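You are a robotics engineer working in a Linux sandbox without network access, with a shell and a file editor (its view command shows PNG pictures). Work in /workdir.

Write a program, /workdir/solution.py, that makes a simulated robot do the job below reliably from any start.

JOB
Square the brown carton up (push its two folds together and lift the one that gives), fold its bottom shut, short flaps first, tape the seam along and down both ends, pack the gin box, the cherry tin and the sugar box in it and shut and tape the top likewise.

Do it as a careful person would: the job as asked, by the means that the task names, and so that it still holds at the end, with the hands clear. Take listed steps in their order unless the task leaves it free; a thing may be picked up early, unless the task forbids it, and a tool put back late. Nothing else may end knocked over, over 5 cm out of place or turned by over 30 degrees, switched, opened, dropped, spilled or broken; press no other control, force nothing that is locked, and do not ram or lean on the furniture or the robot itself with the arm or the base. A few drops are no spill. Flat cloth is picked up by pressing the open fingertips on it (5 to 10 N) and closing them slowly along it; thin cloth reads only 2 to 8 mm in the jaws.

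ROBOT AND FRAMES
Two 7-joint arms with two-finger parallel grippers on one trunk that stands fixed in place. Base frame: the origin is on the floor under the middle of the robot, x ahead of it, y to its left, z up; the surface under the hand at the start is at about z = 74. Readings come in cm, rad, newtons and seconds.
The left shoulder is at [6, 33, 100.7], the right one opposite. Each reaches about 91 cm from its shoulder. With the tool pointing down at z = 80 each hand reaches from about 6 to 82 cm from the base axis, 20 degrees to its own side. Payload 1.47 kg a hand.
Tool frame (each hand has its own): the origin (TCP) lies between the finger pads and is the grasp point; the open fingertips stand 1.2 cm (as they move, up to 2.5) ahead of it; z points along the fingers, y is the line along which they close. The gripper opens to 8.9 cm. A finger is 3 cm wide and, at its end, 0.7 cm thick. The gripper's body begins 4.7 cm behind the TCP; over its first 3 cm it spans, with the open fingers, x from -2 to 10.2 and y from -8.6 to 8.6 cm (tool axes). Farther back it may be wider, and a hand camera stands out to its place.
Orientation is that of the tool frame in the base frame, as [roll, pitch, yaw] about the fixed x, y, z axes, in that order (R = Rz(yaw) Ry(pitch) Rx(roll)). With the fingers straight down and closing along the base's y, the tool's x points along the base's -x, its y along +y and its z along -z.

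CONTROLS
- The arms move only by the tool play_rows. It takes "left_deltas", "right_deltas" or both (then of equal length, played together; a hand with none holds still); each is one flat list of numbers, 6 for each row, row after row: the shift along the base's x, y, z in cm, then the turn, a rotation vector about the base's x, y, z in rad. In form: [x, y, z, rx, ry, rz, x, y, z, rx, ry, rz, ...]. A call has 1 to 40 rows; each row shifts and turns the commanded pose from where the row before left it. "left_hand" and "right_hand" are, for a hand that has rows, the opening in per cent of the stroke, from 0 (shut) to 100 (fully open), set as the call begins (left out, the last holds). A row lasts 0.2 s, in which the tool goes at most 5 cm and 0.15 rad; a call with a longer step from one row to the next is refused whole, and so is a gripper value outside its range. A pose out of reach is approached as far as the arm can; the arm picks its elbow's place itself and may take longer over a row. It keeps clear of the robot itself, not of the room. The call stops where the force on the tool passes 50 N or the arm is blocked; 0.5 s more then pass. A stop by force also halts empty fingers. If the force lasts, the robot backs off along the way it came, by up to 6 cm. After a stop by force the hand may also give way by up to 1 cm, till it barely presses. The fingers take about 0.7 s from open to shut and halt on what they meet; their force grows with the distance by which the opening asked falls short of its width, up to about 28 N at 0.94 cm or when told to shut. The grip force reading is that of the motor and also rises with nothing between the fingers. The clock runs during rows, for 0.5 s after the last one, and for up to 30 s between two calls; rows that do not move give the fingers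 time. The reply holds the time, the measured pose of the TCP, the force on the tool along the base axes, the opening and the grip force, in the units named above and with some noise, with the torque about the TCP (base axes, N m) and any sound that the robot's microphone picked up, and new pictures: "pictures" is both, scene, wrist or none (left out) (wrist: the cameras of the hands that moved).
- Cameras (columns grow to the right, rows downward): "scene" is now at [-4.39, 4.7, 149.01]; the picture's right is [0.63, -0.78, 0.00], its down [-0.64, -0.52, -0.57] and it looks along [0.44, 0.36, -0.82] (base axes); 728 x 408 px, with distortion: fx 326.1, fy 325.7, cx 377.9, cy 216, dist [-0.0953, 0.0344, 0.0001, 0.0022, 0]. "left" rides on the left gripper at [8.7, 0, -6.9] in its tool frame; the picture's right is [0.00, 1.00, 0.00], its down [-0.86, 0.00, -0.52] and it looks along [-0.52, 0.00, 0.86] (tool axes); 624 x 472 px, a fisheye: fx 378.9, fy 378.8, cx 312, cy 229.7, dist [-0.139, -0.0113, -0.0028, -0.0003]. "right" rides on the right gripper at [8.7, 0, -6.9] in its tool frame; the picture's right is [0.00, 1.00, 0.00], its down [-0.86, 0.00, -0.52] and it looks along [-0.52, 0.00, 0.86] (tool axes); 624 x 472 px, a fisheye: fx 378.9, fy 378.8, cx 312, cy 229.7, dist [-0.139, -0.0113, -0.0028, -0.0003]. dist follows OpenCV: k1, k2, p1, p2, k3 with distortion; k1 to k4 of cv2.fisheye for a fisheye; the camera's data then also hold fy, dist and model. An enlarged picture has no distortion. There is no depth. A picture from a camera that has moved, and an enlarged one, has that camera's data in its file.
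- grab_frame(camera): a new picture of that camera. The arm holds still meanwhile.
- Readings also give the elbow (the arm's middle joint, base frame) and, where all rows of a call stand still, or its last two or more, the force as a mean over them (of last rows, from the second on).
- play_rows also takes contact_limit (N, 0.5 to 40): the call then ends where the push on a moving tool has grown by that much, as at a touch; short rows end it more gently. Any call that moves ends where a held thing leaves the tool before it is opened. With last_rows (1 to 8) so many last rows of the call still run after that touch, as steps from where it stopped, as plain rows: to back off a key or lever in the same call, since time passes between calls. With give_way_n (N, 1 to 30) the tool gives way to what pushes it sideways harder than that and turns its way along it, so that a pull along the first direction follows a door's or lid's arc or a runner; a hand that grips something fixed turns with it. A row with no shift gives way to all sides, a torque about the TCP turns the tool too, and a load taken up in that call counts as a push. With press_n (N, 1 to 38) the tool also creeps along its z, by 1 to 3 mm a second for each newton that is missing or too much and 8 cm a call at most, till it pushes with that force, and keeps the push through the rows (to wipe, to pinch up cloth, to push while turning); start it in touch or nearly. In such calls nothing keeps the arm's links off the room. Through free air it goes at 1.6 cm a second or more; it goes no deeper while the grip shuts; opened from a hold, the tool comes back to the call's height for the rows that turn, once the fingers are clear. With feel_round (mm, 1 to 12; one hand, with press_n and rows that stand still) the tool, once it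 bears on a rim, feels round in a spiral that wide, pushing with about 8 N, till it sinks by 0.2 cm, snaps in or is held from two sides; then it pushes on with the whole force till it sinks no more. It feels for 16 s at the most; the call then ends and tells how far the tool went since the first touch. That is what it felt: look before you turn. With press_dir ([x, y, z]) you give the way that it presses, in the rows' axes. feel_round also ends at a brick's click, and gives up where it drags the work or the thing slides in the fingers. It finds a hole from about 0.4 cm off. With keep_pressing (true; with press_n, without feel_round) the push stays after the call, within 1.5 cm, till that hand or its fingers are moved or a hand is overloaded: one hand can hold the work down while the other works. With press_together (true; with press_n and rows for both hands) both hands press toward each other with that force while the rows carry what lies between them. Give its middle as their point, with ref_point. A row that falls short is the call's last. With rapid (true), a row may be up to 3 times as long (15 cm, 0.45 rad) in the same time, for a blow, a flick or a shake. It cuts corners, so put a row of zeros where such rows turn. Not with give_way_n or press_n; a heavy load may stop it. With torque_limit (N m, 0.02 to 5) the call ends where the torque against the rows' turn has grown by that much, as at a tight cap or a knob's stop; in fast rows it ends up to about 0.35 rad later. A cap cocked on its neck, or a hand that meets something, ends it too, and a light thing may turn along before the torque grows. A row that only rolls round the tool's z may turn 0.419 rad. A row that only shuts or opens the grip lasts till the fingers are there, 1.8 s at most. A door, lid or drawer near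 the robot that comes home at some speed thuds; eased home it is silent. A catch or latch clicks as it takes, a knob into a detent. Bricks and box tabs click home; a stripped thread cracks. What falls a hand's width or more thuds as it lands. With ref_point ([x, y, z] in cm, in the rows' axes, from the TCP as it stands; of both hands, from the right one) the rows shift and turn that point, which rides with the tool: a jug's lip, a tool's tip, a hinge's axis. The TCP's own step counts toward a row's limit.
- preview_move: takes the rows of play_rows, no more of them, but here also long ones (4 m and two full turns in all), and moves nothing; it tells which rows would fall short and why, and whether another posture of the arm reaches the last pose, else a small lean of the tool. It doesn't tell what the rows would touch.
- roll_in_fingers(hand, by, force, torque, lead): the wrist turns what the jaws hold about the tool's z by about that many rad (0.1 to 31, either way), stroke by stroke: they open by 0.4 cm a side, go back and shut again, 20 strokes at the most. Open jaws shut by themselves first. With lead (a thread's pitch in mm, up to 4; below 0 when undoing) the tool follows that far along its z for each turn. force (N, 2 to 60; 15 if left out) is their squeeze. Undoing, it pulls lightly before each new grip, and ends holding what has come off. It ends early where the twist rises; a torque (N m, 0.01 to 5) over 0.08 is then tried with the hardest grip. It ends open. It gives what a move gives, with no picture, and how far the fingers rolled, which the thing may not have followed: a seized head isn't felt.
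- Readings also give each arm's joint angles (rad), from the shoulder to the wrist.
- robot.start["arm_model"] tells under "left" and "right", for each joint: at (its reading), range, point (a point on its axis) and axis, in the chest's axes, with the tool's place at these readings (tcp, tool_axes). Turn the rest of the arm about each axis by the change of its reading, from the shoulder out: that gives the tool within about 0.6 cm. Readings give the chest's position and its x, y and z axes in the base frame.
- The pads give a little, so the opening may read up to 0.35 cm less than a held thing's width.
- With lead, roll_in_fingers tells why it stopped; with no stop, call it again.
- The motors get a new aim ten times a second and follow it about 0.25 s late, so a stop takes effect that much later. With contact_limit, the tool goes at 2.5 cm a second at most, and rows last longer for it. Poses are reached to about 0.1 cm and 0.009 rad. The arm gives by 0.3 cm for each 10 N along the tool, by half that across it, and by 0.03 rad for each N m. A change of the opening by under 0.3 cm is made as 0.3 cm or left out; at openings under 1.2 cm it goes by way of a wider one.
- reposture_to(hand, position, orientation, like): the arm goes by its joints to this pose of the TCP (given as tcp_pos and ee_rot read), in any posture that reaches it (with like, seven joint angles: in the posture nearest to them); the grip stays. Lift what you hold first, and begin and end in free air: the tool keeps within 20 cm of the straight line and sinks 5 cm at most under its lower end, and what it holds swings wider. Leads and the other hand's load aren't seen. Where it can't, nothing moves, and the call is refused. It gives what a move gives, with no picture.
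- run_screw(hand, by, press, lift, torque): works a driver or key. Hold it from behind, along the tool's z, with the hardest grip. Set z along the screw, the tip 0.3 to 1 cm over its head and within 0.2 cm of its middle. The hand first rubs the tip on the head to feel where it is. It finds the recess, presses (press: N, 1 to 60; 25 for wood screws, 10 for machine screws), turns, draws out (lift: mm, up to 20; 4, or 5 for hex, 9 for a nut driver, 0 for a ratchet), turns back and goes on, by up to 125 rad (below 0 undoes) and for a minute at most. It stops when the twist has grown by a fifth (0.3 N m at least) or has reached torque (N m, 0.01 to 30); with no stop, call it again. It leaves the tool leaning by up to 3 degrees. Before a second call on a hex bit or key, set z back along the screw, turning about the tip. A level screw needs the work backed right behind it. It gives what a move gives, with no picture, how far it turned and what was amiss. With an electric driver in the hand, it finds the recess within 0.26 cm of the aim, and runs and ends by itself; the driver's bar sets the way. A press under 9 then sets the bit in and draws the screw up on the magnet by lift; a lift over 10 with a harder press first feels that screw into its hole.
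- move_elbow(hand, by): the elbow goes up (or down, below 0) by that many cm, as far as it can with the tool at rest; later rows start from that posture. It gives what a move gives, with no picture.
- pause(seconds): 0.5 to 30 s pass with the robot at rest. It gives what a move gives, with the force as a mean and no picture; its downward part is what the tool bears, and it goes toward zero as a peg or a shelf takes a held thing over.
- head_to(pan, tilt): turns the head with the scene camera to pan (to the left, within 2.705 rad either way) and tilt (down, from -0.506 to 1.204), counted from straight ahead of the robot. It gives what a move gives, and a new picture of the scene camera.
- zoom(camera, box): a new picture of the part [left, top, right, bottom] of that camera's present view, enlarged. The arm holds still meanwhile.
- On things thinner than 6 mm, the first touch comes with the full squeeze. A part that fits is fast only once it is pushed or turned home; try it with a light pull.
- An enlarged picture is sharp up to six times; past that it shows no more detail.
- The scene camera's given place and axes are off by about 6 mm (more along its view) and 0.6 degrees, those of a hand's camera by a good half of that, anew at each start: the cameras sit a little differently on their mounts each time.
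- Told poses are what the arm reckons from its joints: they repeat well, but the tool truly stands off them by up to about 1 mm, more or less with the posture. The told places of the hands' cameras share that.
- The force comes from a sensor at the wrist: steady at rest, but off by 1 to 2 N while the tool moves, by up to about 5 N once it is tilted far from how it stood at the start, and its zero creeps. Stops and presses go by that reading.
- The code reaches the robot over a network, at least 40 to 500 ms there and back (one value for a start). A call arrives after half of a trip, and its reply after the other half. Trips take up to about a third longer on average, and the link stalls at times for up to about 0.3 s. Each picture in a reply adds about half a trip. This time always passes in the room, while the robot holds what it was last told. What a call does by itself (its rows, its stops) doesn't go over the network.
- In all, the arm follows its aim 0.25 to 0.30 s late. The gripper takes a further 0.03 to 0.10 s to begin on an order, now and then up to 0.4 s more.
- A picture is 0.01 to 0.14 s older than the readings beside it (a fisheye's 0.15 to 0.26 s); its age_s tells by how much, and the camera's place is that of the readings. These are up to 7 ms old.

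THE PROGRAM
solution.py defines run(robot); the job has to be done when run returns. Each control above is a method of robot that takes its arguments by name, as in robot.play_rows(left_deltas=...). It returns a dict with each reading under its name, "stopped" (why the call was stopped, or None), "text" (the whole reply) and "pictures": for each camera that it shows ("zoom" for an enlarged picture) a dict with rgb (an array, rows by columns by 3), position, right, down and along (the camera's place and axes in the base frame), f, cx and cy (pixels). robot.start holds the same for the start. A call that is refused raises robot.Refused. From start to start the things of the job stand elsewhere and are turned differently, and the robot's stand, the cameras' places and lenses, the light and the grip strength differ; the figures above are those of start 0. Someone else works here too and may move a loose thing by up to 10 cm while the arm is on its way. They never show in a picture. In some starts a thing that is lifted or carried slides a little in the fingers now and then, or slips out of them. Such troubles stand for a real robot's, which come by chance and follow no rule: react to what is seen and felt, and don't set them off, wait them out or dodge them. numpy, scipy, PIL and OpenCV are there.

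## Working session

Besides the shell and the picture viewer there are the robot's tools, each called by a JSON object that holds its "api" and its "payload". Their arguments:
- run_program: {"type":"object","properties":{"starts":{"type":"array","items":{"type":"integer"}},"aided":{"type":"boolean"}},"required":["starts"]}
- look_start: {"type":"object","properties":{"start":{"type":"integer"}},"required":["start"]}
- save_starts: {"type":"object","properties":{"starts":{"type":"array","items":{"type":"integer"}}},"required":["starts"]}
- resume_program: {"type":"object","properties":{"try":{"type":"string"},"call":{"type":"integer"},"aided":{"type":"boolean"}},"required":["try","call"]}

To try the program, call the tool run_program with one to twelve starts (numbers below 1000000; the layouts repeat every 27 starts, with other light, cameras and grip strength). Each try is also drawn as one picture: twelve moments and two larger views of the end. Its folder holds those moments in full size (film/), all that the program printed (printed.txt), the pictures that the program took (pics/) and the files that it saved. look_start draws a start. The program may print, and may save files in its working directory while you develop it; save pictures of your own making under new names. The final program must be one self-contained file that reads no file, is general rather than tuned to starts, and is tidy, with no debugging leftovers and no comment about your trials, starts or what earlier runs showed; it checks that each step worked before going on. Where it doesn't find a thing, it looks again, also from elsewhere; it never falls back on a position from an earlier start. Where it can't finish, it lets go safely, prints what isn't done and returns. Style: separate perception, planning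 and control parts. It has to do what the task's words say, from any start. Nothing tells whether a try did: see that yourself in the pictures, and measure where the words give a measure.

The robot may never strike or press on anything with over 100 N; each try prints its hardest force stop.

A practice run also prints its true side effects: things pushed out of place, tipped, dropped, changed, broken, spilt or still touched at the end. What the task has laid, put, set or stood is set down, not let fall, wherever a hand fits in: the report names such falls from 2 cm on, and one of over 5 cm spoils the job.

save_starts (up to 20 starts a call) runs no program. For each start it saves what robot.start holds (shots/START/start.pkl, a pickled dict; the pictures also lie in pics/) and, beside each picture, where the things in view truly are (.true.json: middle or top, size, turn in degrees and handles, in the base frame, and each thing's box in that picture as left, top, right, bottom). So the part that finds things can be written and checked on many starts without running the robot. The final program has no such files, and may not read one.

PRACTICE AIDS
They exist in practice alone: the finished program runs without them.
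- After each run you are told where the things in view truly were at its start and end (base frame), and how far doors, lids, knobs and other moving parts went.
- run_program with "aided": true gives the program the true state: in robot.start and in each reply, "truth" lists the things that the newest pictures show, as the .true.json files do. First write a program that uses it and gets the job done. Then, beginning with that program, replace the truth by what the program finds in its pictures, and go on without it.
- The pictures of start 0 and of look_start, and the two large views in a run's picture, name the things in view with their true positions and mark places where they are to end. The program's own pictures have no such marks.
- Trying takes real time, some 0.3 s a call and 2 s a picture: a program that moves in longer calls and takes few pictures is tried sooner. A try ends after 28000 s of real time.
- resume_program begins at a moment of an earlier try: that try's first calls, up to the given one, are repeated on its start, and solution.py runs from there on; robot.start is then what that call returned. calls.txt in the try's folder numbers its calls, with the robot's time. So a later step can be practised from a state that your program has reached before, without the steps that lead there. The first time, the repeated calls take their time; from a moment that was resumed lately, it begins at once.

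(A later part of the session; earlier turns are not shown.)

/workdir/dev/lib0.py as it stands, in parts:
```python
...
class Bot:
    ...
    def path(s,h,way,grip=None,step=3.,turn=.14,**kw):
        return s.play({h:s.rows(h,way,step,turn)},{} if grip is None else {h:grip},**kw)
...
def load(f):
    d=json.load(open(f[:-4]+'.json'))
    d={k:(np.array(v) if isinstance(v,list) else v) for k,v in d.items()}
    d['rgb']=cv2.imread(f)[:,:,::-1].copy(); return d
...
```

{"api": "run_program", "payload": {"starts": [20], "aided": true}}

```text
start 20: the program crashed; ended at 2 s after 1 calls; force stops 0; side effects: none; picture: runs/015_start20/film.png
truly, at the start (base frame, cm): brown carton middle [56.8, 16.0, 74.2], turned -90.0 degrees; gin box middle [68.8, 40.5, 75.7], turned -85.0 degrees; brown carton inside top [52.3, 16.0, 82.3], turned -90.0 degrees; cherry tin middle [59.5, 36.7, 76.0], turned -126.0 degrees; sugar box middle [41.7, 36.4, 75.7], turned 83.0 degrees; brown carton back wall middle [56.8, 0.0, 75.1], turned to 178.0 degrees (shut 90.0, open 0.0); brown carton back bottom flap middle [47.7, 0.0, 75.1], turned to 0.0 degrees (shut 90.0, open 0.0); brown carton back top flap middle [65.9, 0.0, 75.1], turned to 0.0 degrees (shut 90.0, open 0.0); red tape gun middle [61.7, -21.8, 76.9], turned -2.0 degrees; brown carton front bottom flap middle [47.7, 16.0, 74.2], turned to 0.0 degrees (shut 90.0, open 0.0); brown carton left wall middle [56.8, 20.0, 74.8], turned to 2.0 degrees (shut 90.0, open 0.0); brown carton left bottom flap middle [48.1, 20.0, 74.8], turned to 0.0 degrees (shut 90.0, open 0.0); brown carton front top flap middle [65.9, 16.0, 74.2], turned to 0.0 degrees (shut 90.0, open 0.0); brown carton left top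 flap middle [65.5, 20.0, 74.8], turned to 0.0 degrees (shut 90.0, open 0.0)
truly, at the end (base frame, cm): brown carton middle [56.8, 16.0, 74.2], turned -90.0 degrees; gin box middle [68.8, 40.5, 75.7], turned -85.0 degrees; brown carton inside top [52.3, 16.0, 82.3], turned -90.0 degrees; cherry tin middle [59.5, 36.7, 76.0], turned -126.0 degrees; sugar box middle [41.7, 36.4, 75.7], turned 83.0 degrees; brown carton back wall middle [56.8, 0.0, 75.1], turned to 178.0 degrees (shut 90.0, open 0.0); brown carton back bottom flap middle [47.7, 0.0, 75.1], turned to 0.0 degrees (shut 90.0, open 0.0); brown carton back top flap middle [65.9, 0.0, 75.1], turned to 0.0 degrees (shut 90.0, open 0.0); red tape gun middle [61.7, -21.8, 76.9], turned -2.0 degrees; brown carton front bottom flap middle [47.7, 16.0, 74.2], turned to 0.0 degrees (shut 90.0, open 0.0); brown carton left wall middle [56.8, 20.0, 74.8], turned to 2.0 degrees (shut 90.0, open 0.0); brown carton left bottom flap middle [48.1, 20.0, 74.8], turned to 0.0 degrees (shut 90.0, open 0.0); brown carton front top flap middle [65.9, 16.0, 74.2], turned to 0.0 degrees (shut 90.0, open 0.0); brown carton left top flap middle [65.5, 20.0, 74.8], turned to 0.0 degrees (shut 90.0, open 0.0)
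truly, parts that move: brown carton back wall turns from 90 (shut) to 0 (open) degrees: 178 at the start, 178 to 178 on the way, 178 at the end; brown carton back bottom flap turns from 90 (shut) to 0 (open) degrees: 0 at the start, 0 to 0 on the way, 0 at the end; brown carton back top flap turns from 90 (shut) to 0 (open) degrees: 0 at the start, 0 to 0 on the way, 0 at the end; brown carton front bottom flap turns from 90 (shut) to 0 (open) degrees: 0 at the start, 0 to 0 on the way, 0 at the end; brown carton left wall turns from 90 (shut) to 0 (open) degrees: 2 at the start, 2 to 2 on the way, 2 at the end; brown carton left bottom flap turns from 90 (shut) to 0 (open) degrees: 0 at the start, 0 to 0 on the way, 0 at the end; brown carton front top flap turns from 90 (shut) to 0 (open) degrees: 0 at the start, 0 to 0 on the way, 0 at the end; brown carton left top flap turns from 90 (shut) to 0 (open) degrees: 0 at the start, 0 to 0 on the way, 0 at the end
Traceback (most recent call last):
  File "solution.py", line 203, in run
    repost(b,'right',[(P,R)])
    ~~~~~~^^^^^^^^^^^^^^^^^^^
  File "solution.py", line 174, in repost
    A=Arm(b.r.start,h); s,q=posture(A,way,wall); p,R=way[0]
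                        ^^^
TypeError: cannot unpack non-iterable NoneType object
```

```bash
cd /workdir; d=$(ls -d runs/* | tail -1); ls $d; cat > /tmp/t.py <<E
import cv2,numpy as np,glob
ims=[]
for n in('g100','g62','g0','gs'):
    im=cv2.imread(glob.glob('$d/**/'+n+'.png',recursive=True)[0]); im=(255*(im/255.)**.6).astype(np.uint8)
    for i in range(40,720,100): cv2.line(im,(0,i),(480,i),(0,200,0),1); cv2.putText(im,str((i-640)//20),(0,i-2),0,.4,(0,0,255))
    for i in range(40,480,100): cv2.line(im,(i,0),(i,720),(0,200,0),1); cv2.putText(im,str((i-240)//20),(i,12),0,.4,(0,0,255))
    ims.append(im)
cv2.imwrite('pics/a.png',np.hstack(ims))
E
python3 /tmp/t.py
```

```text
calls.txt
film
film.png
pics
printed.txt
solution.pyTraceback (most recent call last):
  File "/tmp/t.py", line 4, in <module>
    im=cv2.imread(glob.glob('runs/015_start20/**/'+n+'.png',recursive=True)[0]); im=(255*(im/255.)**.6).astype(np.uint8)
                  ~~~~~~~~~~~~~~~~~~~~~~~~~~~~~~~~~~~~~~~~~~~~~~~~~~~~~~~~~^^^
IndexError: list index out of range
```

View /workdir/pics/a.png

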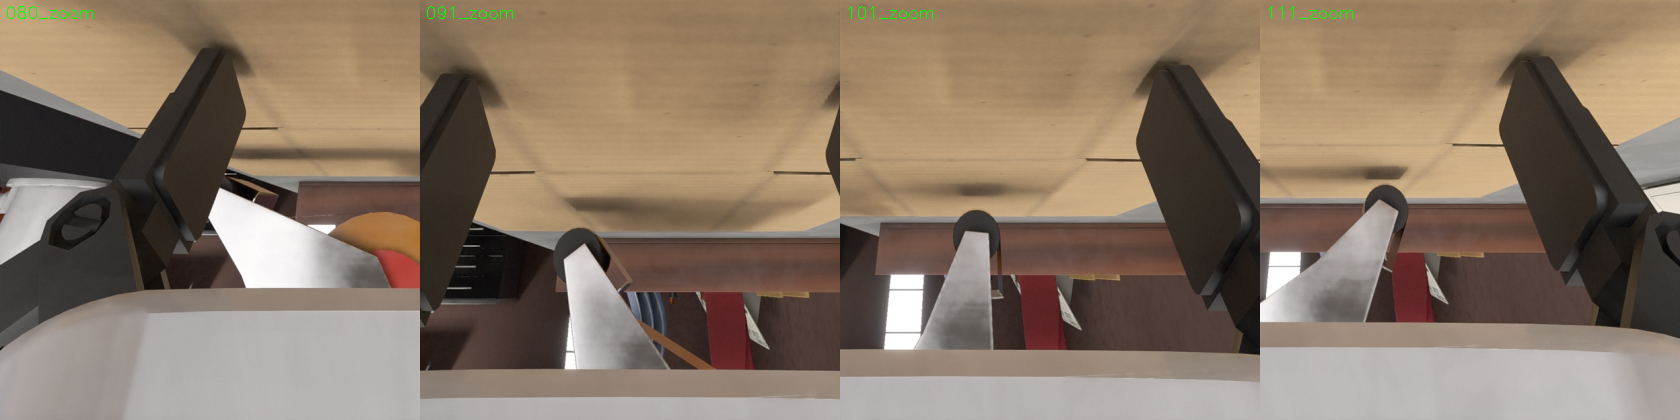

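```bash
cd /workdir; ls dev runs; cat dev/lib0.py
```

```text
dev:
e1.py
kin0.py
lib0.py
mont.py
show.sh

runs:
003_start0
004_start0
005_start0
006_start20
007_start20
008_start20
009_start20
010_start20
011_start20
012_start20
013_start20
014_start20
015_start20
import numpy as np, cv2, json, pickle
from scipy.spatial.transform import Rotation as Rot
def unit(v):
    v=np.asarray(v,float); return v/np.linalg.norm(v)
def rv(v): return Rot.from_rotvec(np.asarray(v,float)).as_matrix()
def rlog(R): return Rot.from_matrix(R).as_rotvec()
def Rz(a): return rv([0,0,a])
def tool(z,x):
    z=unit(z); x=np.asarray(x,float); x=unit(x-z*(x@z)); return np.column_stack([x,np.cross(z,x),z])
DOWN=tool([0,0,-1],[-1,0,0])
class Bot:
    def __init__(s,robot):
        s.r=robot; s.last=robot.start; s.cmd={}
        for h in('left','right'): s.cmd[h]=s.pose(h)
    def pose(s,h):
        return np.array(s.last[h+'_tcp_pos'],float),Rot.from_euler('xyz',s.last[h+'_ee_rot']).as_matrix()
    def force(s,h): return np.array(s.last[h+'_wrist_force'])
    def rows(s,h,way,step,turn):
        p,R=s.cmd[h]; out=[]
        for q,Q in way:
            q=np.asarray(q,float); Q=R if Q is None else Q
            w=rlog(Q@R.T); n=max(1,int(np.ceil(max(np.linalg.norm(q-p)/step,np.linalg.norm(w)/turn))))
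            out+=[np.r_[(q-p)/n,w/n]]*n; p,R=q,Q
        return out
    def play(s,rows,grip={},**kw):
        n=max(len(v) for v in rows.values())
        rows={h:list(v)+[np.zeros(6)]*(n-len(v)) for h,v in rows.items()}
        pics=kw.pop('pictures',None)
        for i in range(0,n,40):
            a=dict(kw)
            for h,v in rows.items():
                a[h+'_deltas']=[round(float(x),5) for x in np.ravel(v[i:i+40])]
                if h in grip: a[h+'_hand']=grip[h]
            if pics and i+40>=n: a['pictures']=pics
            s.last=s.r.play_rows(**a)
            for h,v in rows.items():
                p,R=s.cmd[h]
                for d in v[i:i+40]: p=p+d[:3]; R=rv(d[3:])@R
                s.cmd[h]=(p,R)
            if s.last['stopped'] or 'commanded pose is now' in s.last['text']:
                print('STOP',str(s.last['stopped'])[:95])
                for h in rows: s.cmd[h]=s.pose(h)
                return False
        return True
    def go(s,h,p,R=None,grip=None,step=3.,turn=.14,**kw):
        return s.play({h:s.rows(h,[(p,R)],step,turn)},{} if grip is None else {h:grip},**kw)
    def path(s,h,way,grip=None,step=3.,turn=.14,**kw):
        return s.play({h:s.rows(h,way,step,turn)},{} if grip is None else {h:grip},**kw)
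    def show(s,tag=''):
        L=s.last
        print(tag,'t',L['time_s'],*[f"| {h[0]} {L[h+'_tcp_pos']} F{L[h+'_wrist_force']} w{L[h+'_gripper_width']}" for h in('left','right')])
def project(pic,P):
    P=np.atleast_2d(np.asarray(P,float))-pic['position']
    x,y,z=P@pic['right'],P@pic['down'],P@pic['along']
    k=pic.get('dist'); m=pic.get('model')
    if m=='fisheye':
        r=np.hypot(x,y)+1e-12; t=np.arctan2(r,z); d=t*(1+k[0]*t**2+k[1]*t**4+k[2]*t**6+k[3]*t**8)
        u,v=x/r*d,y/r*d
    else:
        u,v=x/z,y/z
        if k is not None:
            r2=u*u+v*v; g=1+k[0]*r2+k[1]*r2**2+k[4]*r2**3
            u,v=u*g+2*k[2]*u*v+k[3]*(r2+2*u*u), v*g+k[2]*(r2+2*v*v)+2*k[3]*u*v
    return np.column_stack([pic['cx']+pic['f']*u,pic['cy']+pic.get('fy',pic['f'])*v])
def rays(pic,uv):
    uv=np.atleast_2d(np.asarray(uv,float))
    u=(uv[:,0]-pic['cx'])/pic['f']; v=(uv[:,1]-pic['cy'])/pic.get('fy',pic['f'])
    k=pic.get('dist'); m=pic.get('model')
    if m=='fisheye':
        d=np.hypot(u,v)+1e-12; t=d.copy()
        for _ in range(10):
            f=t*(1+k[0]*t**2+k[1]*t**4+k[2]*t**6+k[3]*t**8)-d
            t=t-f/np.maximum(1+3*k[0]*t**2+5*k[1]*t**4+7*k[2]*t**6+9*k[3]*t**8,.1)
        x,y,z=u/d*np.sin(t),v/d*np.sin(t),np.cos(t)
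    else:
        x,y=u.copy(),v.copy()
        if k is not None:
            for _ in range(10):
                r2=x*x+y*y; g=1+k[0]*r2+k[1]*r2**2+k[4]*r2**3
                x,y=(u-2*k[2]*x*y-k[3]*(r2+2*x*x))/g,(v-k[2]*(r2+2*y*y)-2*k[3]*x*y)/g
        z=np.ones_like(x)
    D=np.outer(x,pic['right'])+np.outer(y,pic['down'])+np.outer(z,pic['along'])
    return D/np.linalg.norm(D,axis=1,keepdims=True)
def onplane(pic,uv,z):
    D=rays(pic,uv); return pic['position']+D*((z-pic['position'][2])/D[:,2])[:,None]
def load(f):
    d=json.load(open(f[:-4]+'.json'))
    d={k:(np.array(v) if isinstance(v,list) else v) for k,v in d.items()}
    d['rgb']=cv2.imread(f)[:,:,::-1].copy(); return d
def ortho(pic,o,ex,ey,nx,ny,res):
    X,Y=np.meshgrid(np.arange(nx)*res,np.arange(ny)*res)
    P=np.asarray(o)+X.reshape(-1,1)*np.asarray(ex)+Y.reshape(-1,1)*np.asarray(ey)
    uv=project(pic,P).reshape(ny,nx,2).astype(np.float32)
    return cv2.remap(pic['rgb'],uv[...,0],uv[...,1],cv2.INTER_LINEAR)
def triang(obs):
    A=np.zeros((3,3));b=np.zeros(3)
    for pic,uv in obs:
        d=rays(pic,uv)[0]; M=np.eye(3)-np.outer(d,d); A+=M; b+=M@pic['position']
    p=np.linalg.solve(A,b); return p,[np.round(project(pic,p)[0]-uv,1) for pic,uv in obs]
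np.set_printoptions(precision=2,suppress=True)
def truth(b,tag='',cam='scene'):
    r=b.r.grab_frame(camera=cam); T={t['name']:t for t in r['truth']}
    s=' '.join(f"{n[13:].replace(' flap','').replace('bottom','B').replace('top','T').replace(' ','')}={t['now']:.0f}" for n,t in sorted(T.items()) if 'now' in t)
    c=T.get('brown carton'); i=T.get('brown carton inside')
    print('  #',tag,s,'|',c and (c['centre'],c['yaw'],c['tilt']),i and i['top'])
    return T
def both(b,wl,wr,step=2.,turn=.12,grip={},**kw):
    rows={'left':[],'right':[]}; cur=dict(b.cmd)
    for a,c in zip(wl,wr):
        tg={'left':a,'right':c}; d={}
        for h in tg:
            p,R=cur[h]; q,Q=tg[h] if tg[h] is not None else (p,R); Q=R if Q is None else Q; q=np.asarray(q,float)
            d[h]=np.r_[q-p,rlog(Q@R.T)]; cur[h]=(q,Q)
        n=max(1,int(np.ceil(max(max(np.linalg.norm(v[:3])/step,np.linalg.norm(v[3:])/turn) for v in d.values()))))
        for h in d: rows[h]+=[d[h]/n]*n
    return b.play(rows,grip,**kw)
Z=np.array([0,0,1.])
def tip(p,R,ahead=2.5): return np.asarray(p,float)-R[:,2]*ahead,R
```

```bash
cd /workdir; cat dev/kin0.py; cat dev/e1.py; cat dev/show.sh dev/mont.py; nproc; free -g
```

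```text
class Arm:
    def __init__(s,start,h):
        m=start['arm_model'][h]; C=np.array(start['chest axes']).T; o=np.array(start['chest position'])
        s.at=np.array(m['at']); s.lo,s.hi=np.array(m['range']).T
        s.pt=np.array(m['point'])@C.T+o; s.ax=np.array([unit(a) for a in m['axis']])@C.T
        s.tcp=C@m['tcp']+o; A=C@np.array(m['tool_axes']).T; s.R=tool(A[:,2],A[:,0])
        s.K=[np.array([[0,-a[2],a[1]],[a[2],0,-a[0]],[-a[1],a[0],0]]) for a in s.ax]
    def fk(s,q):
        R=np.eye(3); t=np.zeros(3); P=[]; A=[]
        for i in range(7):
            P.append(R@s.pt[i]+t); A.append(R@s.ax[i])
            d=q[i]-s.at[i]; K=s.K[i]; Q=np.eye(3)+np.sin(d)*K+(1-np.cos(d))*K@K
            t=t+R@(s.pt[i]-Q@s.pt[i]); R=R@Q
        return R@s.tcp+t,R@s.R,np.array(P),np.array(A)
    def jac(s,q):
        p,R,P,A=s.fk(q); return p,R,np.vstack([np.cross(A,p-P).T/30,A.T]),P,A
    def ik(s,p,R,q,n=60):
        q=np.array(q,float)
        for _ in range(n):
            a,B,J,P,A=s.jac(q); e=np.r_[(p-a)/30,rlog(R@B.T)]
            if np.abs(e).max()<2e-4: return q,True
            d=J.T@np.linalg.solve(J@J.T+1e-4*np.eye(6),e); d*=min(1,.3/np.abs(d).max())
            q=np.clip(q+d,s.lo,s.hi)
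        return q,False
    def track(s,q,way):
        out=[]
        for p,R in way:
            a,B=s.fk(q)[:2]; w=rlog(R@B.T); n=int(max(np.linalg.norm(p-a)/2,np.linalg.norm(w)/.08))+1
            for k in range(1,n+1): q,ok=s.ik(a+(p-a)*k/n,rv(w*k/n)@B,q)
            out.append((q,ok))
        return out
def spheres(A,q):
    p,R,P,X=A.fk(q)
    S=[(P[3]+X[3]*4,7),(P[3]-X[3]*4,7),(P[2],7),((P[1]+P[2])/2,8),(P[4]+X[5]*3.5,5.5),(P[4]-X[5]*3.5,5.5)]
    f0=P[4]+X[4]*(X[4]@(P[3]-P[4]))
    for t in(0,.25,.5,.75): S.append((f0+(P[4]-f0)*t,6.5))
    for t in(15,20,25): S.append((p-R[:,2]*t,5))
    return np.array([s[0] for s in S]),np.array([s[1] for s in S])
def score(A,q,wall):
    C,r=spheres(A,q)
    clear=min((wall-C[:,1]-r).min(),(C[:,2]-r-80).min())
    m=np.minimum(q-A.lo,A.hi-q).min()
    return min(clear,10)+min(m,.5)*20-abs(q[2])*.5-abs(q[4])*.5
def posture(A,way,wall=55,q0=None):
    best=None; p,R=way[0]
    az=np.arctan2(p[1]-A.pt[0][1],p[0]-6)*A.ax[0][2]
    for j1 in(-.8,-.4,0,.4,.8):
      for j7 in(-2,0,2):
        q,ok=A.ik(p,R,[az+j1,.2,-j1,1.8,0,1.2,j7])
        if not ok: continue
        tr=A.track(q,way)
        s=min(score(A,x,wall)-(0 if ok else 50) for x,ok in tr)
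        if best is None or s>best[0]: best=(s,q)
    return best
def repost(b,h,way,wall=55):
    A=Arm(b.r.start,h); s,q=posture(A,way,wall); p,R=way[0]
    b.last=b.r.reposture_to(hand=h,position=[float(x) for x in p],orientation=[float(x) for x in Rot.from_matrix(R).as_euler('xyz')],like=[float(x) for x in q])
    print('repost',h,round(s,1),q,b.last[h+'_joint angles'],b.last['stopped'])
    b.cmd[h]=b.pose(h)
ROLLER=np.array([23.16,-3.28,0.3])
def gun_frame(travel,lean):
    t=unit(travel); w=np.cross(Z,t); l=np.radians(lean); u=-Z*np.cos(l)-t*np.sin(l)
    return np.column_stack([u,np.cross(w,u),w])
def gun(b,tag='',cam='scene'):
    r=b.r.grab_frame(camera=cam)
    t=[t for t in r['truth'] if 'gun' in t['name']]
    if not t: print(tag,'no gun'); return None
    t=t[0]; print('  g',tag,t['centre'],t['yaw'],t['tilt'],t['handles']); return t
GAM=np.radians(45); RG=tool([np.sin(GAM),0,-np.cos(GAM)],[1,0,1]); PG=np.array([4.4,0,-.2])
def hand(roller,F): return np.asarray(roller)+F@(PG-ROLLER),F@RG
def zoomat(b,cam,P,size):
    pic=b.r.grab_frame(camera=cam)['pictures'][cam]; u,v=project(pic,P)[0]; H,W=pic['rgb'].shape[:2]
    w=size*pic['f']/np.linalg.norm(np.asarray(P)-pic['position'])/2; h=w*H/W
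    u=np.clip(u,w,W-w); v=np.clip(v,h,H-h)
    return b.r.zoom(camera=cam,box=[int(u-w),int(v-h),int(u+w),int(v+h)])
def R_(b,tag): 
    L=b.last; print(tag,L['time_s'],'r',L['right_tcp_pos'],'F',L['right_wrist_force'],'T',L['right_ft_torque'],L['right_gripper_width'],[l for l in L['text'].split('\n') if 'sound' in l or 'heard' in l])
def run(robot):
    b=Bot(robot)
    r=robot.head_to(pan=0.0,tilt=0.5); c=r['pictures']['scene']['position']
    P=np.array([52.,0,98])
    a=unit(P+Z*8-c); dn=unit(-Z-a*(-Z@a))
    dn=unit(dn)
    R=tool(dn,a)
    repost(b,'right',[(P,R)])
    for g in(100,62,0):
        b.play({'right':[np.zeros(6)]*6},{'right':g}); z=zoomat(b,'scene',P-dn*10,75)['pictures']['zoom']
        p,Q=b.pose('right'); im=ortho(z,p-Q[:,1]*12-Q[:,2]*32,Q[:,1],Q[:,2],480,720,.05); cv2.imwrite(f'g{g}.png',im[:,:,::-1])
    R=tool(dn,np.cross(dn,a)); b.go('right',P,R)
    z=zoomat(b,'scene',P-dn*10,75)['pictures']['zoom']
    p,Q=b.pose('right'); im=ortho(z,p-Q[:,0]*12-Q[:,2]*32,Q[:,0],Q[:,2],480,720,.05); cv2.imwrite(f'gs.png',im[:,:,::-1])
#!/bin/bash
# show.sh pattern n cols width
cd /workdir; d=${D:-$(ls -d runs/* | tail -1)}; tail -1 $d/calls.txt; G=${G:-0.8} python3 dev/mont.py pics/a.png $3 $4 $(ls $d/pics/*.png | grep -v 000_ | grep -E "$1" | tail -$2)
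import sys,cv2,numpy as np,glob,os
out=sys.argv[1]; cols=int(sys.argv[2]); w=int(sys.argv[3]); fs=sys.argv[4:]
ims=[]
for f in fs:
    im=cv2.imread(f); im=cv2.resize(im,(w,int(im.shape[0]*w/im.shape[1])),interpolation=cv2.INTER_AREA)
    if os.environ.get('G'): im=(255*(im/255.)**float(os.environ['G'])).astype(np.uint8)
    cv2.putText(im,os.path.basename(f)[:-4],(5,18),0,.55,(0,255,0),1); ims.append(im)
rows=[]
for i in range(0,len(ims),cols):
    r=ims[i:i+cols]; h=max(x.shape[0] for x in r)
    r=[np.vstack([x,np.zeros((h-x.shape[0],w,3),np.uint8)]) for x in r]
    while len(r)<cols: r.append(np.zeros((h,w,3),np.uint8))
    rows.append(np.hstack(r))
cv2.imwrite(out,np.vstack(rows))
2
               total        used        free      shared  buff/cache   available
Mem:               3           0           3           0           0           3
Swap:              0           0           0
```

View /workdir/start0/pics/000_scene.png

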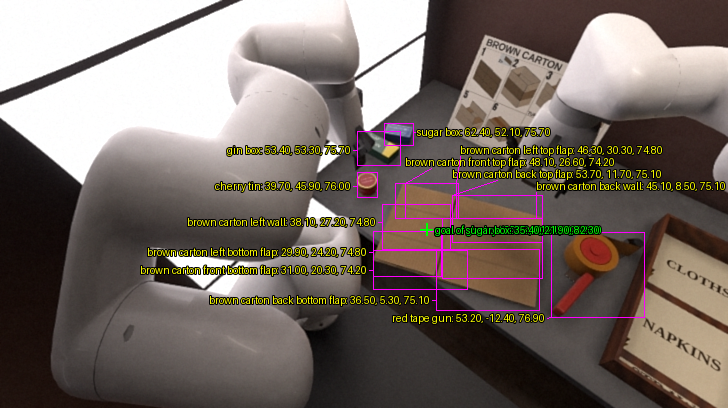

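```bash
cd /workdir; python3 - <<'E'
import json,pickle
T=json.load(open('shots/20/pics/000_scene.true.json')) if __import__('os').path.exists('shots/20/pics/000_scene.true.json') else None
import glob
print(glob.glob('shots/20/pics/*'))
for t in (T if isinstance(T,list) else T.get('things',T)): print(t)
E
cat runs/008_start20/calls.txt | cut -c1-200; cat runs/009_start20/calls.txt | cut -c1-160|tail -30; cat runs/009_start20/printed.txt | cut -c1-260; ls runs/009_start20
```

```text
['shots/20/pics/000_scene.png', 'shots/20/pics/000_left.json', 'shots/20/pics/000_left.png', 'shots/20/pics/000_scene.json', 'shots/20/pics/000_scene.true.json', 'shots/20/pics/000_right.true.json', 'shots/20/pics/000_right.png', 'shots/20/pics/000_left.true.json', 'shots/20/pics/000_right.json']
{'name': 'brown carton', 'centre': [56.8, 16.0, 74.2], 'size': [24.0, 10.1, 0.4], 'yaw': -90.0, 'tilt': 0, 'foot_top_z': [74.0, 74.3]}
{'name': 'gin box', 'centre': [68.8, 40.5, 75.7], 'size': [12.5, 5.5, 3.4], 'yaw': -85.0, 'tilt': 0, 'foot_top_z': [74.0, 77.4], 'box': [373, 180, 412, 205]}
{'name': 'brown carton inside', 'top': [52.3, 16.0, 82.3], 'size': [22.8, 14.8], 'yaw': -90.0}
{'name': 'cherry tin', 'centre': [59.5, 36.7, 76.0], 'size': [5.6, 5.6, 4.0], 'yaw': -126.0, 'tilt': 0, 'foot_top_z': [74.0, 78.0], 'box': [381, 201, 397, 221]}
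{'name': 'sugar box', 'centre': [41.7, 36.4, 75.7], 'size': [8.5, 5.0, 3.5], 'yaw': 83.0, 'tilt': 0, 'foot_top_z': [74.0, 77.5], 'box': [345, 233, 377, 263]}
{'name': 'brown carton back wall', 'centre': [56.8, 0.0, 75.1], 'moves': 'turns', 'axis': [-1.0, 0.0, 0.0], 'pivot': [56.8, -12.0, 74.9], 'now': 178.0, 'shut_open': [90.0, 0.0], 'box': [446, 236, 535, 297]}
{'name': 'brown carton back bottom flap', 'centre': [47.7, 0.0, 75.1], 'handles': [[44.4, -3.9, 75.1]], 'moves': 'turns', 'axis': [0.0, -1.0, 0.0], 'pivot': [51.7, 0.0, 75.1], 'now': 0.0, 'shut_open': [90.0, 0.0], 'box': [437, 259, 527, 320]}
{'name': 'brown carton back top flap', 'centre': [65.9, 0.0, 75.1], 'handles': [[69.2, 0.0, 75.1]], 'moves': 'turns', 'axis': [0.0, 1.0, 0.0], 'pivot': [61.9, 0.0, 75.1], 'now': 0.0, 'shut_open': [90.0, 0.0], 'box': [460, 220, 539, 268]}
{'name': 'red tape gun', 'centre': [61.7, -21.8, 76.9], 'size': [30.7, 12.5, 5.8], 'yaw': -2.0, 'tilt': 0, 'foot_top_z': [74.0, 79.8], 'handles': [[52.2, -23.2, 76.9]], 'box': [547, 245, 604, 332]}
{'name': 'brown carton front bottom flap', 'centre': [47.7, 16.0, 74.2], 'handles': [[44.4, 19.9, 74.2]], 'moves': 'turns', 'axis': [0.0, 1.0, 0.0], 'pivot': [51.7, 16.0, 74.2], 'now': 0.0, 'shut_open': [90.0, 0.0], 'box': [389, 257, 463, 294]}
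{'name': 'brown carton left wall', 'centre': [56.8, 20.0, 74.8], 'moves': 'turns', 'axis': [-1.0, 0.0, 0.0], 'pivot': [56.8, 12.0, 74.9], 'now': 2.0, 'shut_open': [90.0, 0.0], 'box': [401, 220, 458, 259]}
{'name': 'brown carton left bottom flap', 'centre': [48.1, 20.0, 74.8], 'handles': [[44.8, 17.4, 74.9]], 'moves': 'turns', 'axis': [0.0, -1.0, 0.03], 'pivot': [52.1, 20.0, 74.8], 'now': 0.0, 'shut_open': [90.0, 0.0], 'box': [390, 239, 447, 278]}
{'name': 'brown carton front top flap', 'centre': [65.9, 16.0, 74.2], 'handles': [[69.2, 16.0, 74.2]], 'moves': 'turns', 'axis': [0.0, -1.0, 0.0], 'pivot': [61.9, 16.0, 74.2], 'now': 0.0, 'shut_open': [90.0, 0.0], 'box': [458, 222, 467, 237]}
{'name': 'brown carton left top flap', 'centre': [65.5, 20.0, 74.8], 'handles': [[68.8, 20.0, 74.8]], 'moves': 'turns', 'axis': [0.0, 1.0, -0.03], 'pivot': [61.5, 20.0, 74.8], 'now': 0.0, 'shut_open': [90.0, 0.0], 'box': [415, 205, 466, 237]}
1 1.4 s head_to
2 5.7 s reposture_to
3 9.8 s reposture_to
4 12.4 s play_rows
5 13.6 s play_rows
6 14.8 s play_rows
7 16.0 s play_rows
8 17.3 s play_rows
9 17.5 s grab_frame
10 18.8 s play_rows
11 20.0 s play_rows
12 20.3 s grab_frame
13 21.6 s play_rows
14 22.8 s play_rows
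15 23.0 s grab_frame
16 24.6 s play_rows
17 24.8 s grab_frame
18 26.4 s play_rows
19 27.8 s play_rows
20 28.0 s grab_frame
21 29.5 s play_rows
22 31.0 s play_rows
23 31.2 s grab_frame
24 32.8 s play_rows
25 34.1 s play_rows
26 34.5 s grab_frame
27 34.8 s grab_frame
28 35.1 s grab_frame
27 34.8 s grab_frame
28 35.1 s grab_frame
29 37.1 s play_rows
30 37.3 s grab_frame
31 39.0 s play_rows
32 39.3 s grab_frame
33 41.2 s play_rows
34 41.5 s grab_frame
35 43.4 s play_rows
36 43.6 s grab_frame
37 45.6 s play_rows
38 45.9 s grab_frame
39 48.0 s play_rows
40 48.2 s grab_frame
41 50.3 s play_rows
42 50.7 s grab_frame
43 52.0 s play_rows
44 52.3 s grab_frame
45 53.6 s play_rows
46 53.9 s grab_frame
47 55.4 s play_rows
48 55.6 s grab_frame
49 57.0 s play_rows
50 57.2 s grab_frame
51 58.6 s play_rows
52 58.8 s grab_frame
53 61.5 s play_rows
54 61.8 s grab_frame
55 72.7 s pause
56 73.0 s grab_frame
relax t 37.1 | l [56.95, 29.17, 76.76] F[0.5, 14.4, 1.5] w0.0 | r [57.01, -12.55, 79.61] F[0.4, -14.1, 1.4] w0.0
  #  backB=0 backT=0 backwall=167 frontB=0 frontT=0 leftB=0 leftT=0 leftwall=13 rightB=-0 | ([57.0, 16.4, 74.2], -90.0, 0) [52.5, 16.4, 82.3]
20 t 39.0 | l [56.9, 29.24, 76.73] F[0.2, 14.1, 0.8] w0.0 | r [57.01, -11.97, 81.65] F[-0.9, -14.0, 2.7] w0.0
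  #  backB=0 backT=0 backwall=160 frontB=0 frontT=0 leftB=0 leftT=0 leftwall=20 rightB=-0 | ([57.0, 16.4, 74.2], -90.0, 0) [52.5, 16.4, 82.3]
30 t 41.2 | l [56.89, 29.29, 76.72] F[0.1, 14.6, 0.8] w0.0 | r [57.07, -10.63, 84.39] F[-0.7, -13.1, 5.2] w0.0
  #  backB=0 backT=0 backwall=149 frontB=0 frontT=0 leftB=0 leftT=0 leftwall=31 rightB=-0 | ([57.0, 16.4, 74.2], -90.0, 0) [52.5, 16.4, 82.3]
40 t 43.4 | l [56.9, 29.2, 76.77] F[-0.1, 13.3, 1.9] w0.0 | r [57.12, -8.82, 86.92] F[-1.3, -11.2, 7.0] w0.0
  #  backB=0 backT=0 backwall=136 frontB=0 frontT=0 leftB=0 leftT=0 leftwall=44 rightB=-0 | ([57.0, 16.2, 74.2], -90.0, 0) [52.5, 16.1, 82.3]
50 t 45.6 | l [56.91, 29.13, 76.84] F[-0.1, 12.7, 2.8] w0.0 | r [57.11, -6.68, 88.94] F[0.2, -9.1, 8.0] w0.0
  #  backB=0 backT=0 backwall=125 frontB=0 frontT=0 leftB=0 leftT=0 leftwall=55 rightB=-0 | ([57.0, 15.9, 74.2], -90.0, 0) [52.6, 15.9, 82.3]
60 t 48.0 | l [56.9, 29.04, 76.83] F[-1.5, 8.6, 2.4] w0.0 | r [57.07, -4.13, 90.58] F[0.1, -5.9, 7.7] w0.0
  #  backB=0 backT=0 backwall=113 frontB=0 frontT=0 leftB=0 leftT=0 leftwall=67 rightB=-0 rightwall=67 | ([57.0, 15.5, 74.2], -90.0, 0) [52.5, 15.5, 82.3]
70 t 50.3 | l [56.91, 29.06, 76.63] F[-0.8, 3.1, 1.2] w0.0 | r [56.91, -1.53, 91.5] F[0.8, -4.3, 4.0] w0.0
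  #  backB=0 backT=0 backwall=102 frontB=0 frontT=0 leftB=0 leftT=0 leftwall=78 rightB=-0 rightwall=78 | ([56.9, 15.1, 74.2], -90.0, 0) [52.5, 15.1, 82.3]
rel t 52.0 | l [56.91, 29.01, 76.63] F[-0.2, 2.3, 1.2] w0.0 | r [56.84, -1.93, 91.45] F[0.3, -2.2, 3.2] w0.0
  #  backB=0 backT=0 backwall=103 frontB=0 frontT=0 leftB=0 leftT=0 leftwall=77 rightB=-0 | ([56.9, 15.1, 74.2], -90.0, 0) [52.4, 15.1, 82.3]
rel t 53.6 | l [56.92, 28.95, 76.65] F[0.3, 1.7, 1.6] w0.0 | r [56.84, -2.58, 91.29] F[0.5, -1.9, 2.2] w0.0
  #  backB=0 backT=0 backwall=105 frontB=0 frontT=0 leftB=0 leftT=0 leftwall=75 rightB=-0 rightwall=75 | ([56.9, 15.1, 74.2], -90.0, 0) [52.4, 15.1, 82.3]
rel t 55.4 | l [56.87, 28.87, 76.65] F[0.7, 1.0, 2.8] w0.0 | r [56.76, -3.18, 91.15] F[-0.3, -1.3, 0.1] w0.0
  #  backB=0 backT=0 backwall=108 frontB=0 frontT=0 leftB=0 leftT=0 leftwall=72 rightB=-0 rightwall=72 | ([56.8, 15.0, 74.2], -90.0, 0) [52.4, 15.1, 82.4]
rel t 57.0 | l [56.82, 28.83, 76.6] F[0.3, 0.4, 2.7] w0.0 | r [56.85, -3.74, 91.17] F[-0.2, -1.1, 0.0] w0.0
  #  backB=0 backT=0 backwall=110 frontB=0 frontT=0 leftB=0 leftT=0 leftwall=70 rightB=-0 rightwall=70 | ([56.9, 15.0, 74.3], -90.0, 1) [52.4, 15.1, 82.5]
rel t 58.6 | l [56.82, 28.82, 76.57] F[-0.4, 0.2, 3.7] w0.0 | r [56.82, -4.35, 91.21] F[-0.3, -1.0, -0.1] w0.0
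  #  backB=0 backT=0 backwall=113 frontB=0 frontT=0 leftB=0 leftT=0 leftwall=67 rightB=-0 rightwall=67 | ([56.8, 15.0, 74.4], -90.0, 1) [52.4, 15.2, 82.6]
  #  backB=0 backT=0 backwall=156 frontB=0 frontT=0 leftB=0 leftT=0 leftwall=24 rightB=-0 | ([56.8, 15.1, 74.2], -90.0, 0) [52.4, 15.1, 82.3]
  #  backB=0 backT=0 backwall=156 frontB=0 frontT=0 leftB=0 leftT=0 leftwall=24 rightB=-0 | ([56.8, 15.1, 74.2], -90.0, 0) [52.4, 15.1, 82.3]
calls.txt
film
film.png
pics
printed.txt
solution.py
```

```bash
cd /workdir; sed -n '/^def run/,$p' runs/008_start20/solution.py; sed -n '/^def run/,$p' runs/009_start20/solution.py; ls runs/009_start20/film runs/009_start20/pics | head -60
```

```text
def run(robot):
    b=Bot(robot)
    T={t['name']:t for t in robot.start['truth']}
    c=np.array(T['brown carton']['centre']); yaw=np.radians(T['brown carton']['yaw'])
    e=np.array([np.cos(yaw),np.sin(yaw),0]); a=np.cross(Z,e)
    L=c-e*12; L[2]=74; Rr=L+e*40
    robot.head_to(pan=0.15,tilt=0.9)
    RL=tool(-Z+e*0.1,a); RR=tool(-Z-e*0.1,a)
    repost(b,'right',[tip(Rr+e*2.5+Z*25,RR),tip(Rr,RR)])
    repost(b,'left',[tip(L-e*2.5+Z*25,RL),tip(L,RL)],52)
    both(b,[tip(L-e*1.5+Z*.15,RL)],[tip(Rr+e*1.5+Z*.15,RR)],grip={'left':0,'right':0},step=3); b.show()
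    for i in range(12):
        both(b,[(b.cmd['left'][0]+e*.35,None)],[(b.cmd['right'][0]-e*.35,None)],step=.25); b.show(f'push{i}')
        if abs(b.force('right')@e)>10 and i%2: truth(b)
        if abs(b.force('right')@e)>30: break
    truth(b)
    for i in range(6):
        b.go('right',b.cmd['right'][0]-e*(.03+.03*i)+Z*.5,step=.25); b.show(f'lift{i}')
        if i%2: truth(b)
    robot.grab_frame(camera='right'); robot.grab_frame(camera='left')
def run(robot):
    b=Bot(robot)
    e=np.array([0,-1.,0]); a=np.cross(Z,e)
    # relax
    both(b,[(b.cmd['left'][0]-e*1.6,None)],[(b.cmd['right'][0]+e*1.6,None)],step=.4); b.show('relax')
    truth(b)
    p0=b.cmd['right'][0].copy(); f0=np.radians(13)
    pl,Rl=b.cmd['left']; tl=pl+Rl[:,2]*2.5
    for deg in(20,30,40,50,60,70):
        f=np.radians(deg)
        R=tool(-Z+e*np.tan(np.radians(max(6,deg-48))),a)
        both(b,[tip(tl,R)],[(p0+16*(e*(np.cos(f)-np.cos(f0))+Z*(np.sin(f)-np.sin(f0))),None)],step=.6); b.show(deg); truth(b)
    for k in range(5):
        b.go('right',b.cmd['right'][0]+e*.6,step=.3); b.show('rel'); truth(b)
    b.go('right',b.cmd['right'][0]+e*8+Z*2,step=1); truth(b)
    robot.pause(seconds=10); truth(b)
runs/009_start20/film:
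00_0s.png
01_12s.png
02_23s.png
03_34s.png
04_39s.png
05_44s.png
06_48s.png
07_52s.png
08_56s.png
09_59s.png
10_73s.png
11_73s.png

runs/009_start20/pics:
035_left.json
035_left.png
037_scene.json
037_scene.png
039_scene.json
039_scene.png
041_scene.json
041_scene.png
043_scene.json
043_scene.png
045_scene.json
045_scene.png
047_scene.json
047_scene.png
049_scene.json
049_scene.png
051_scene.json
051_scene.png
053_scene.json
053_scene.png
055_scene.json
055_scene.png
057_scene.json
057_scene.png
059_scene.json
059_scene.png
061_scene.json
061_scene.png
064_scene.json
064_scene.png
```

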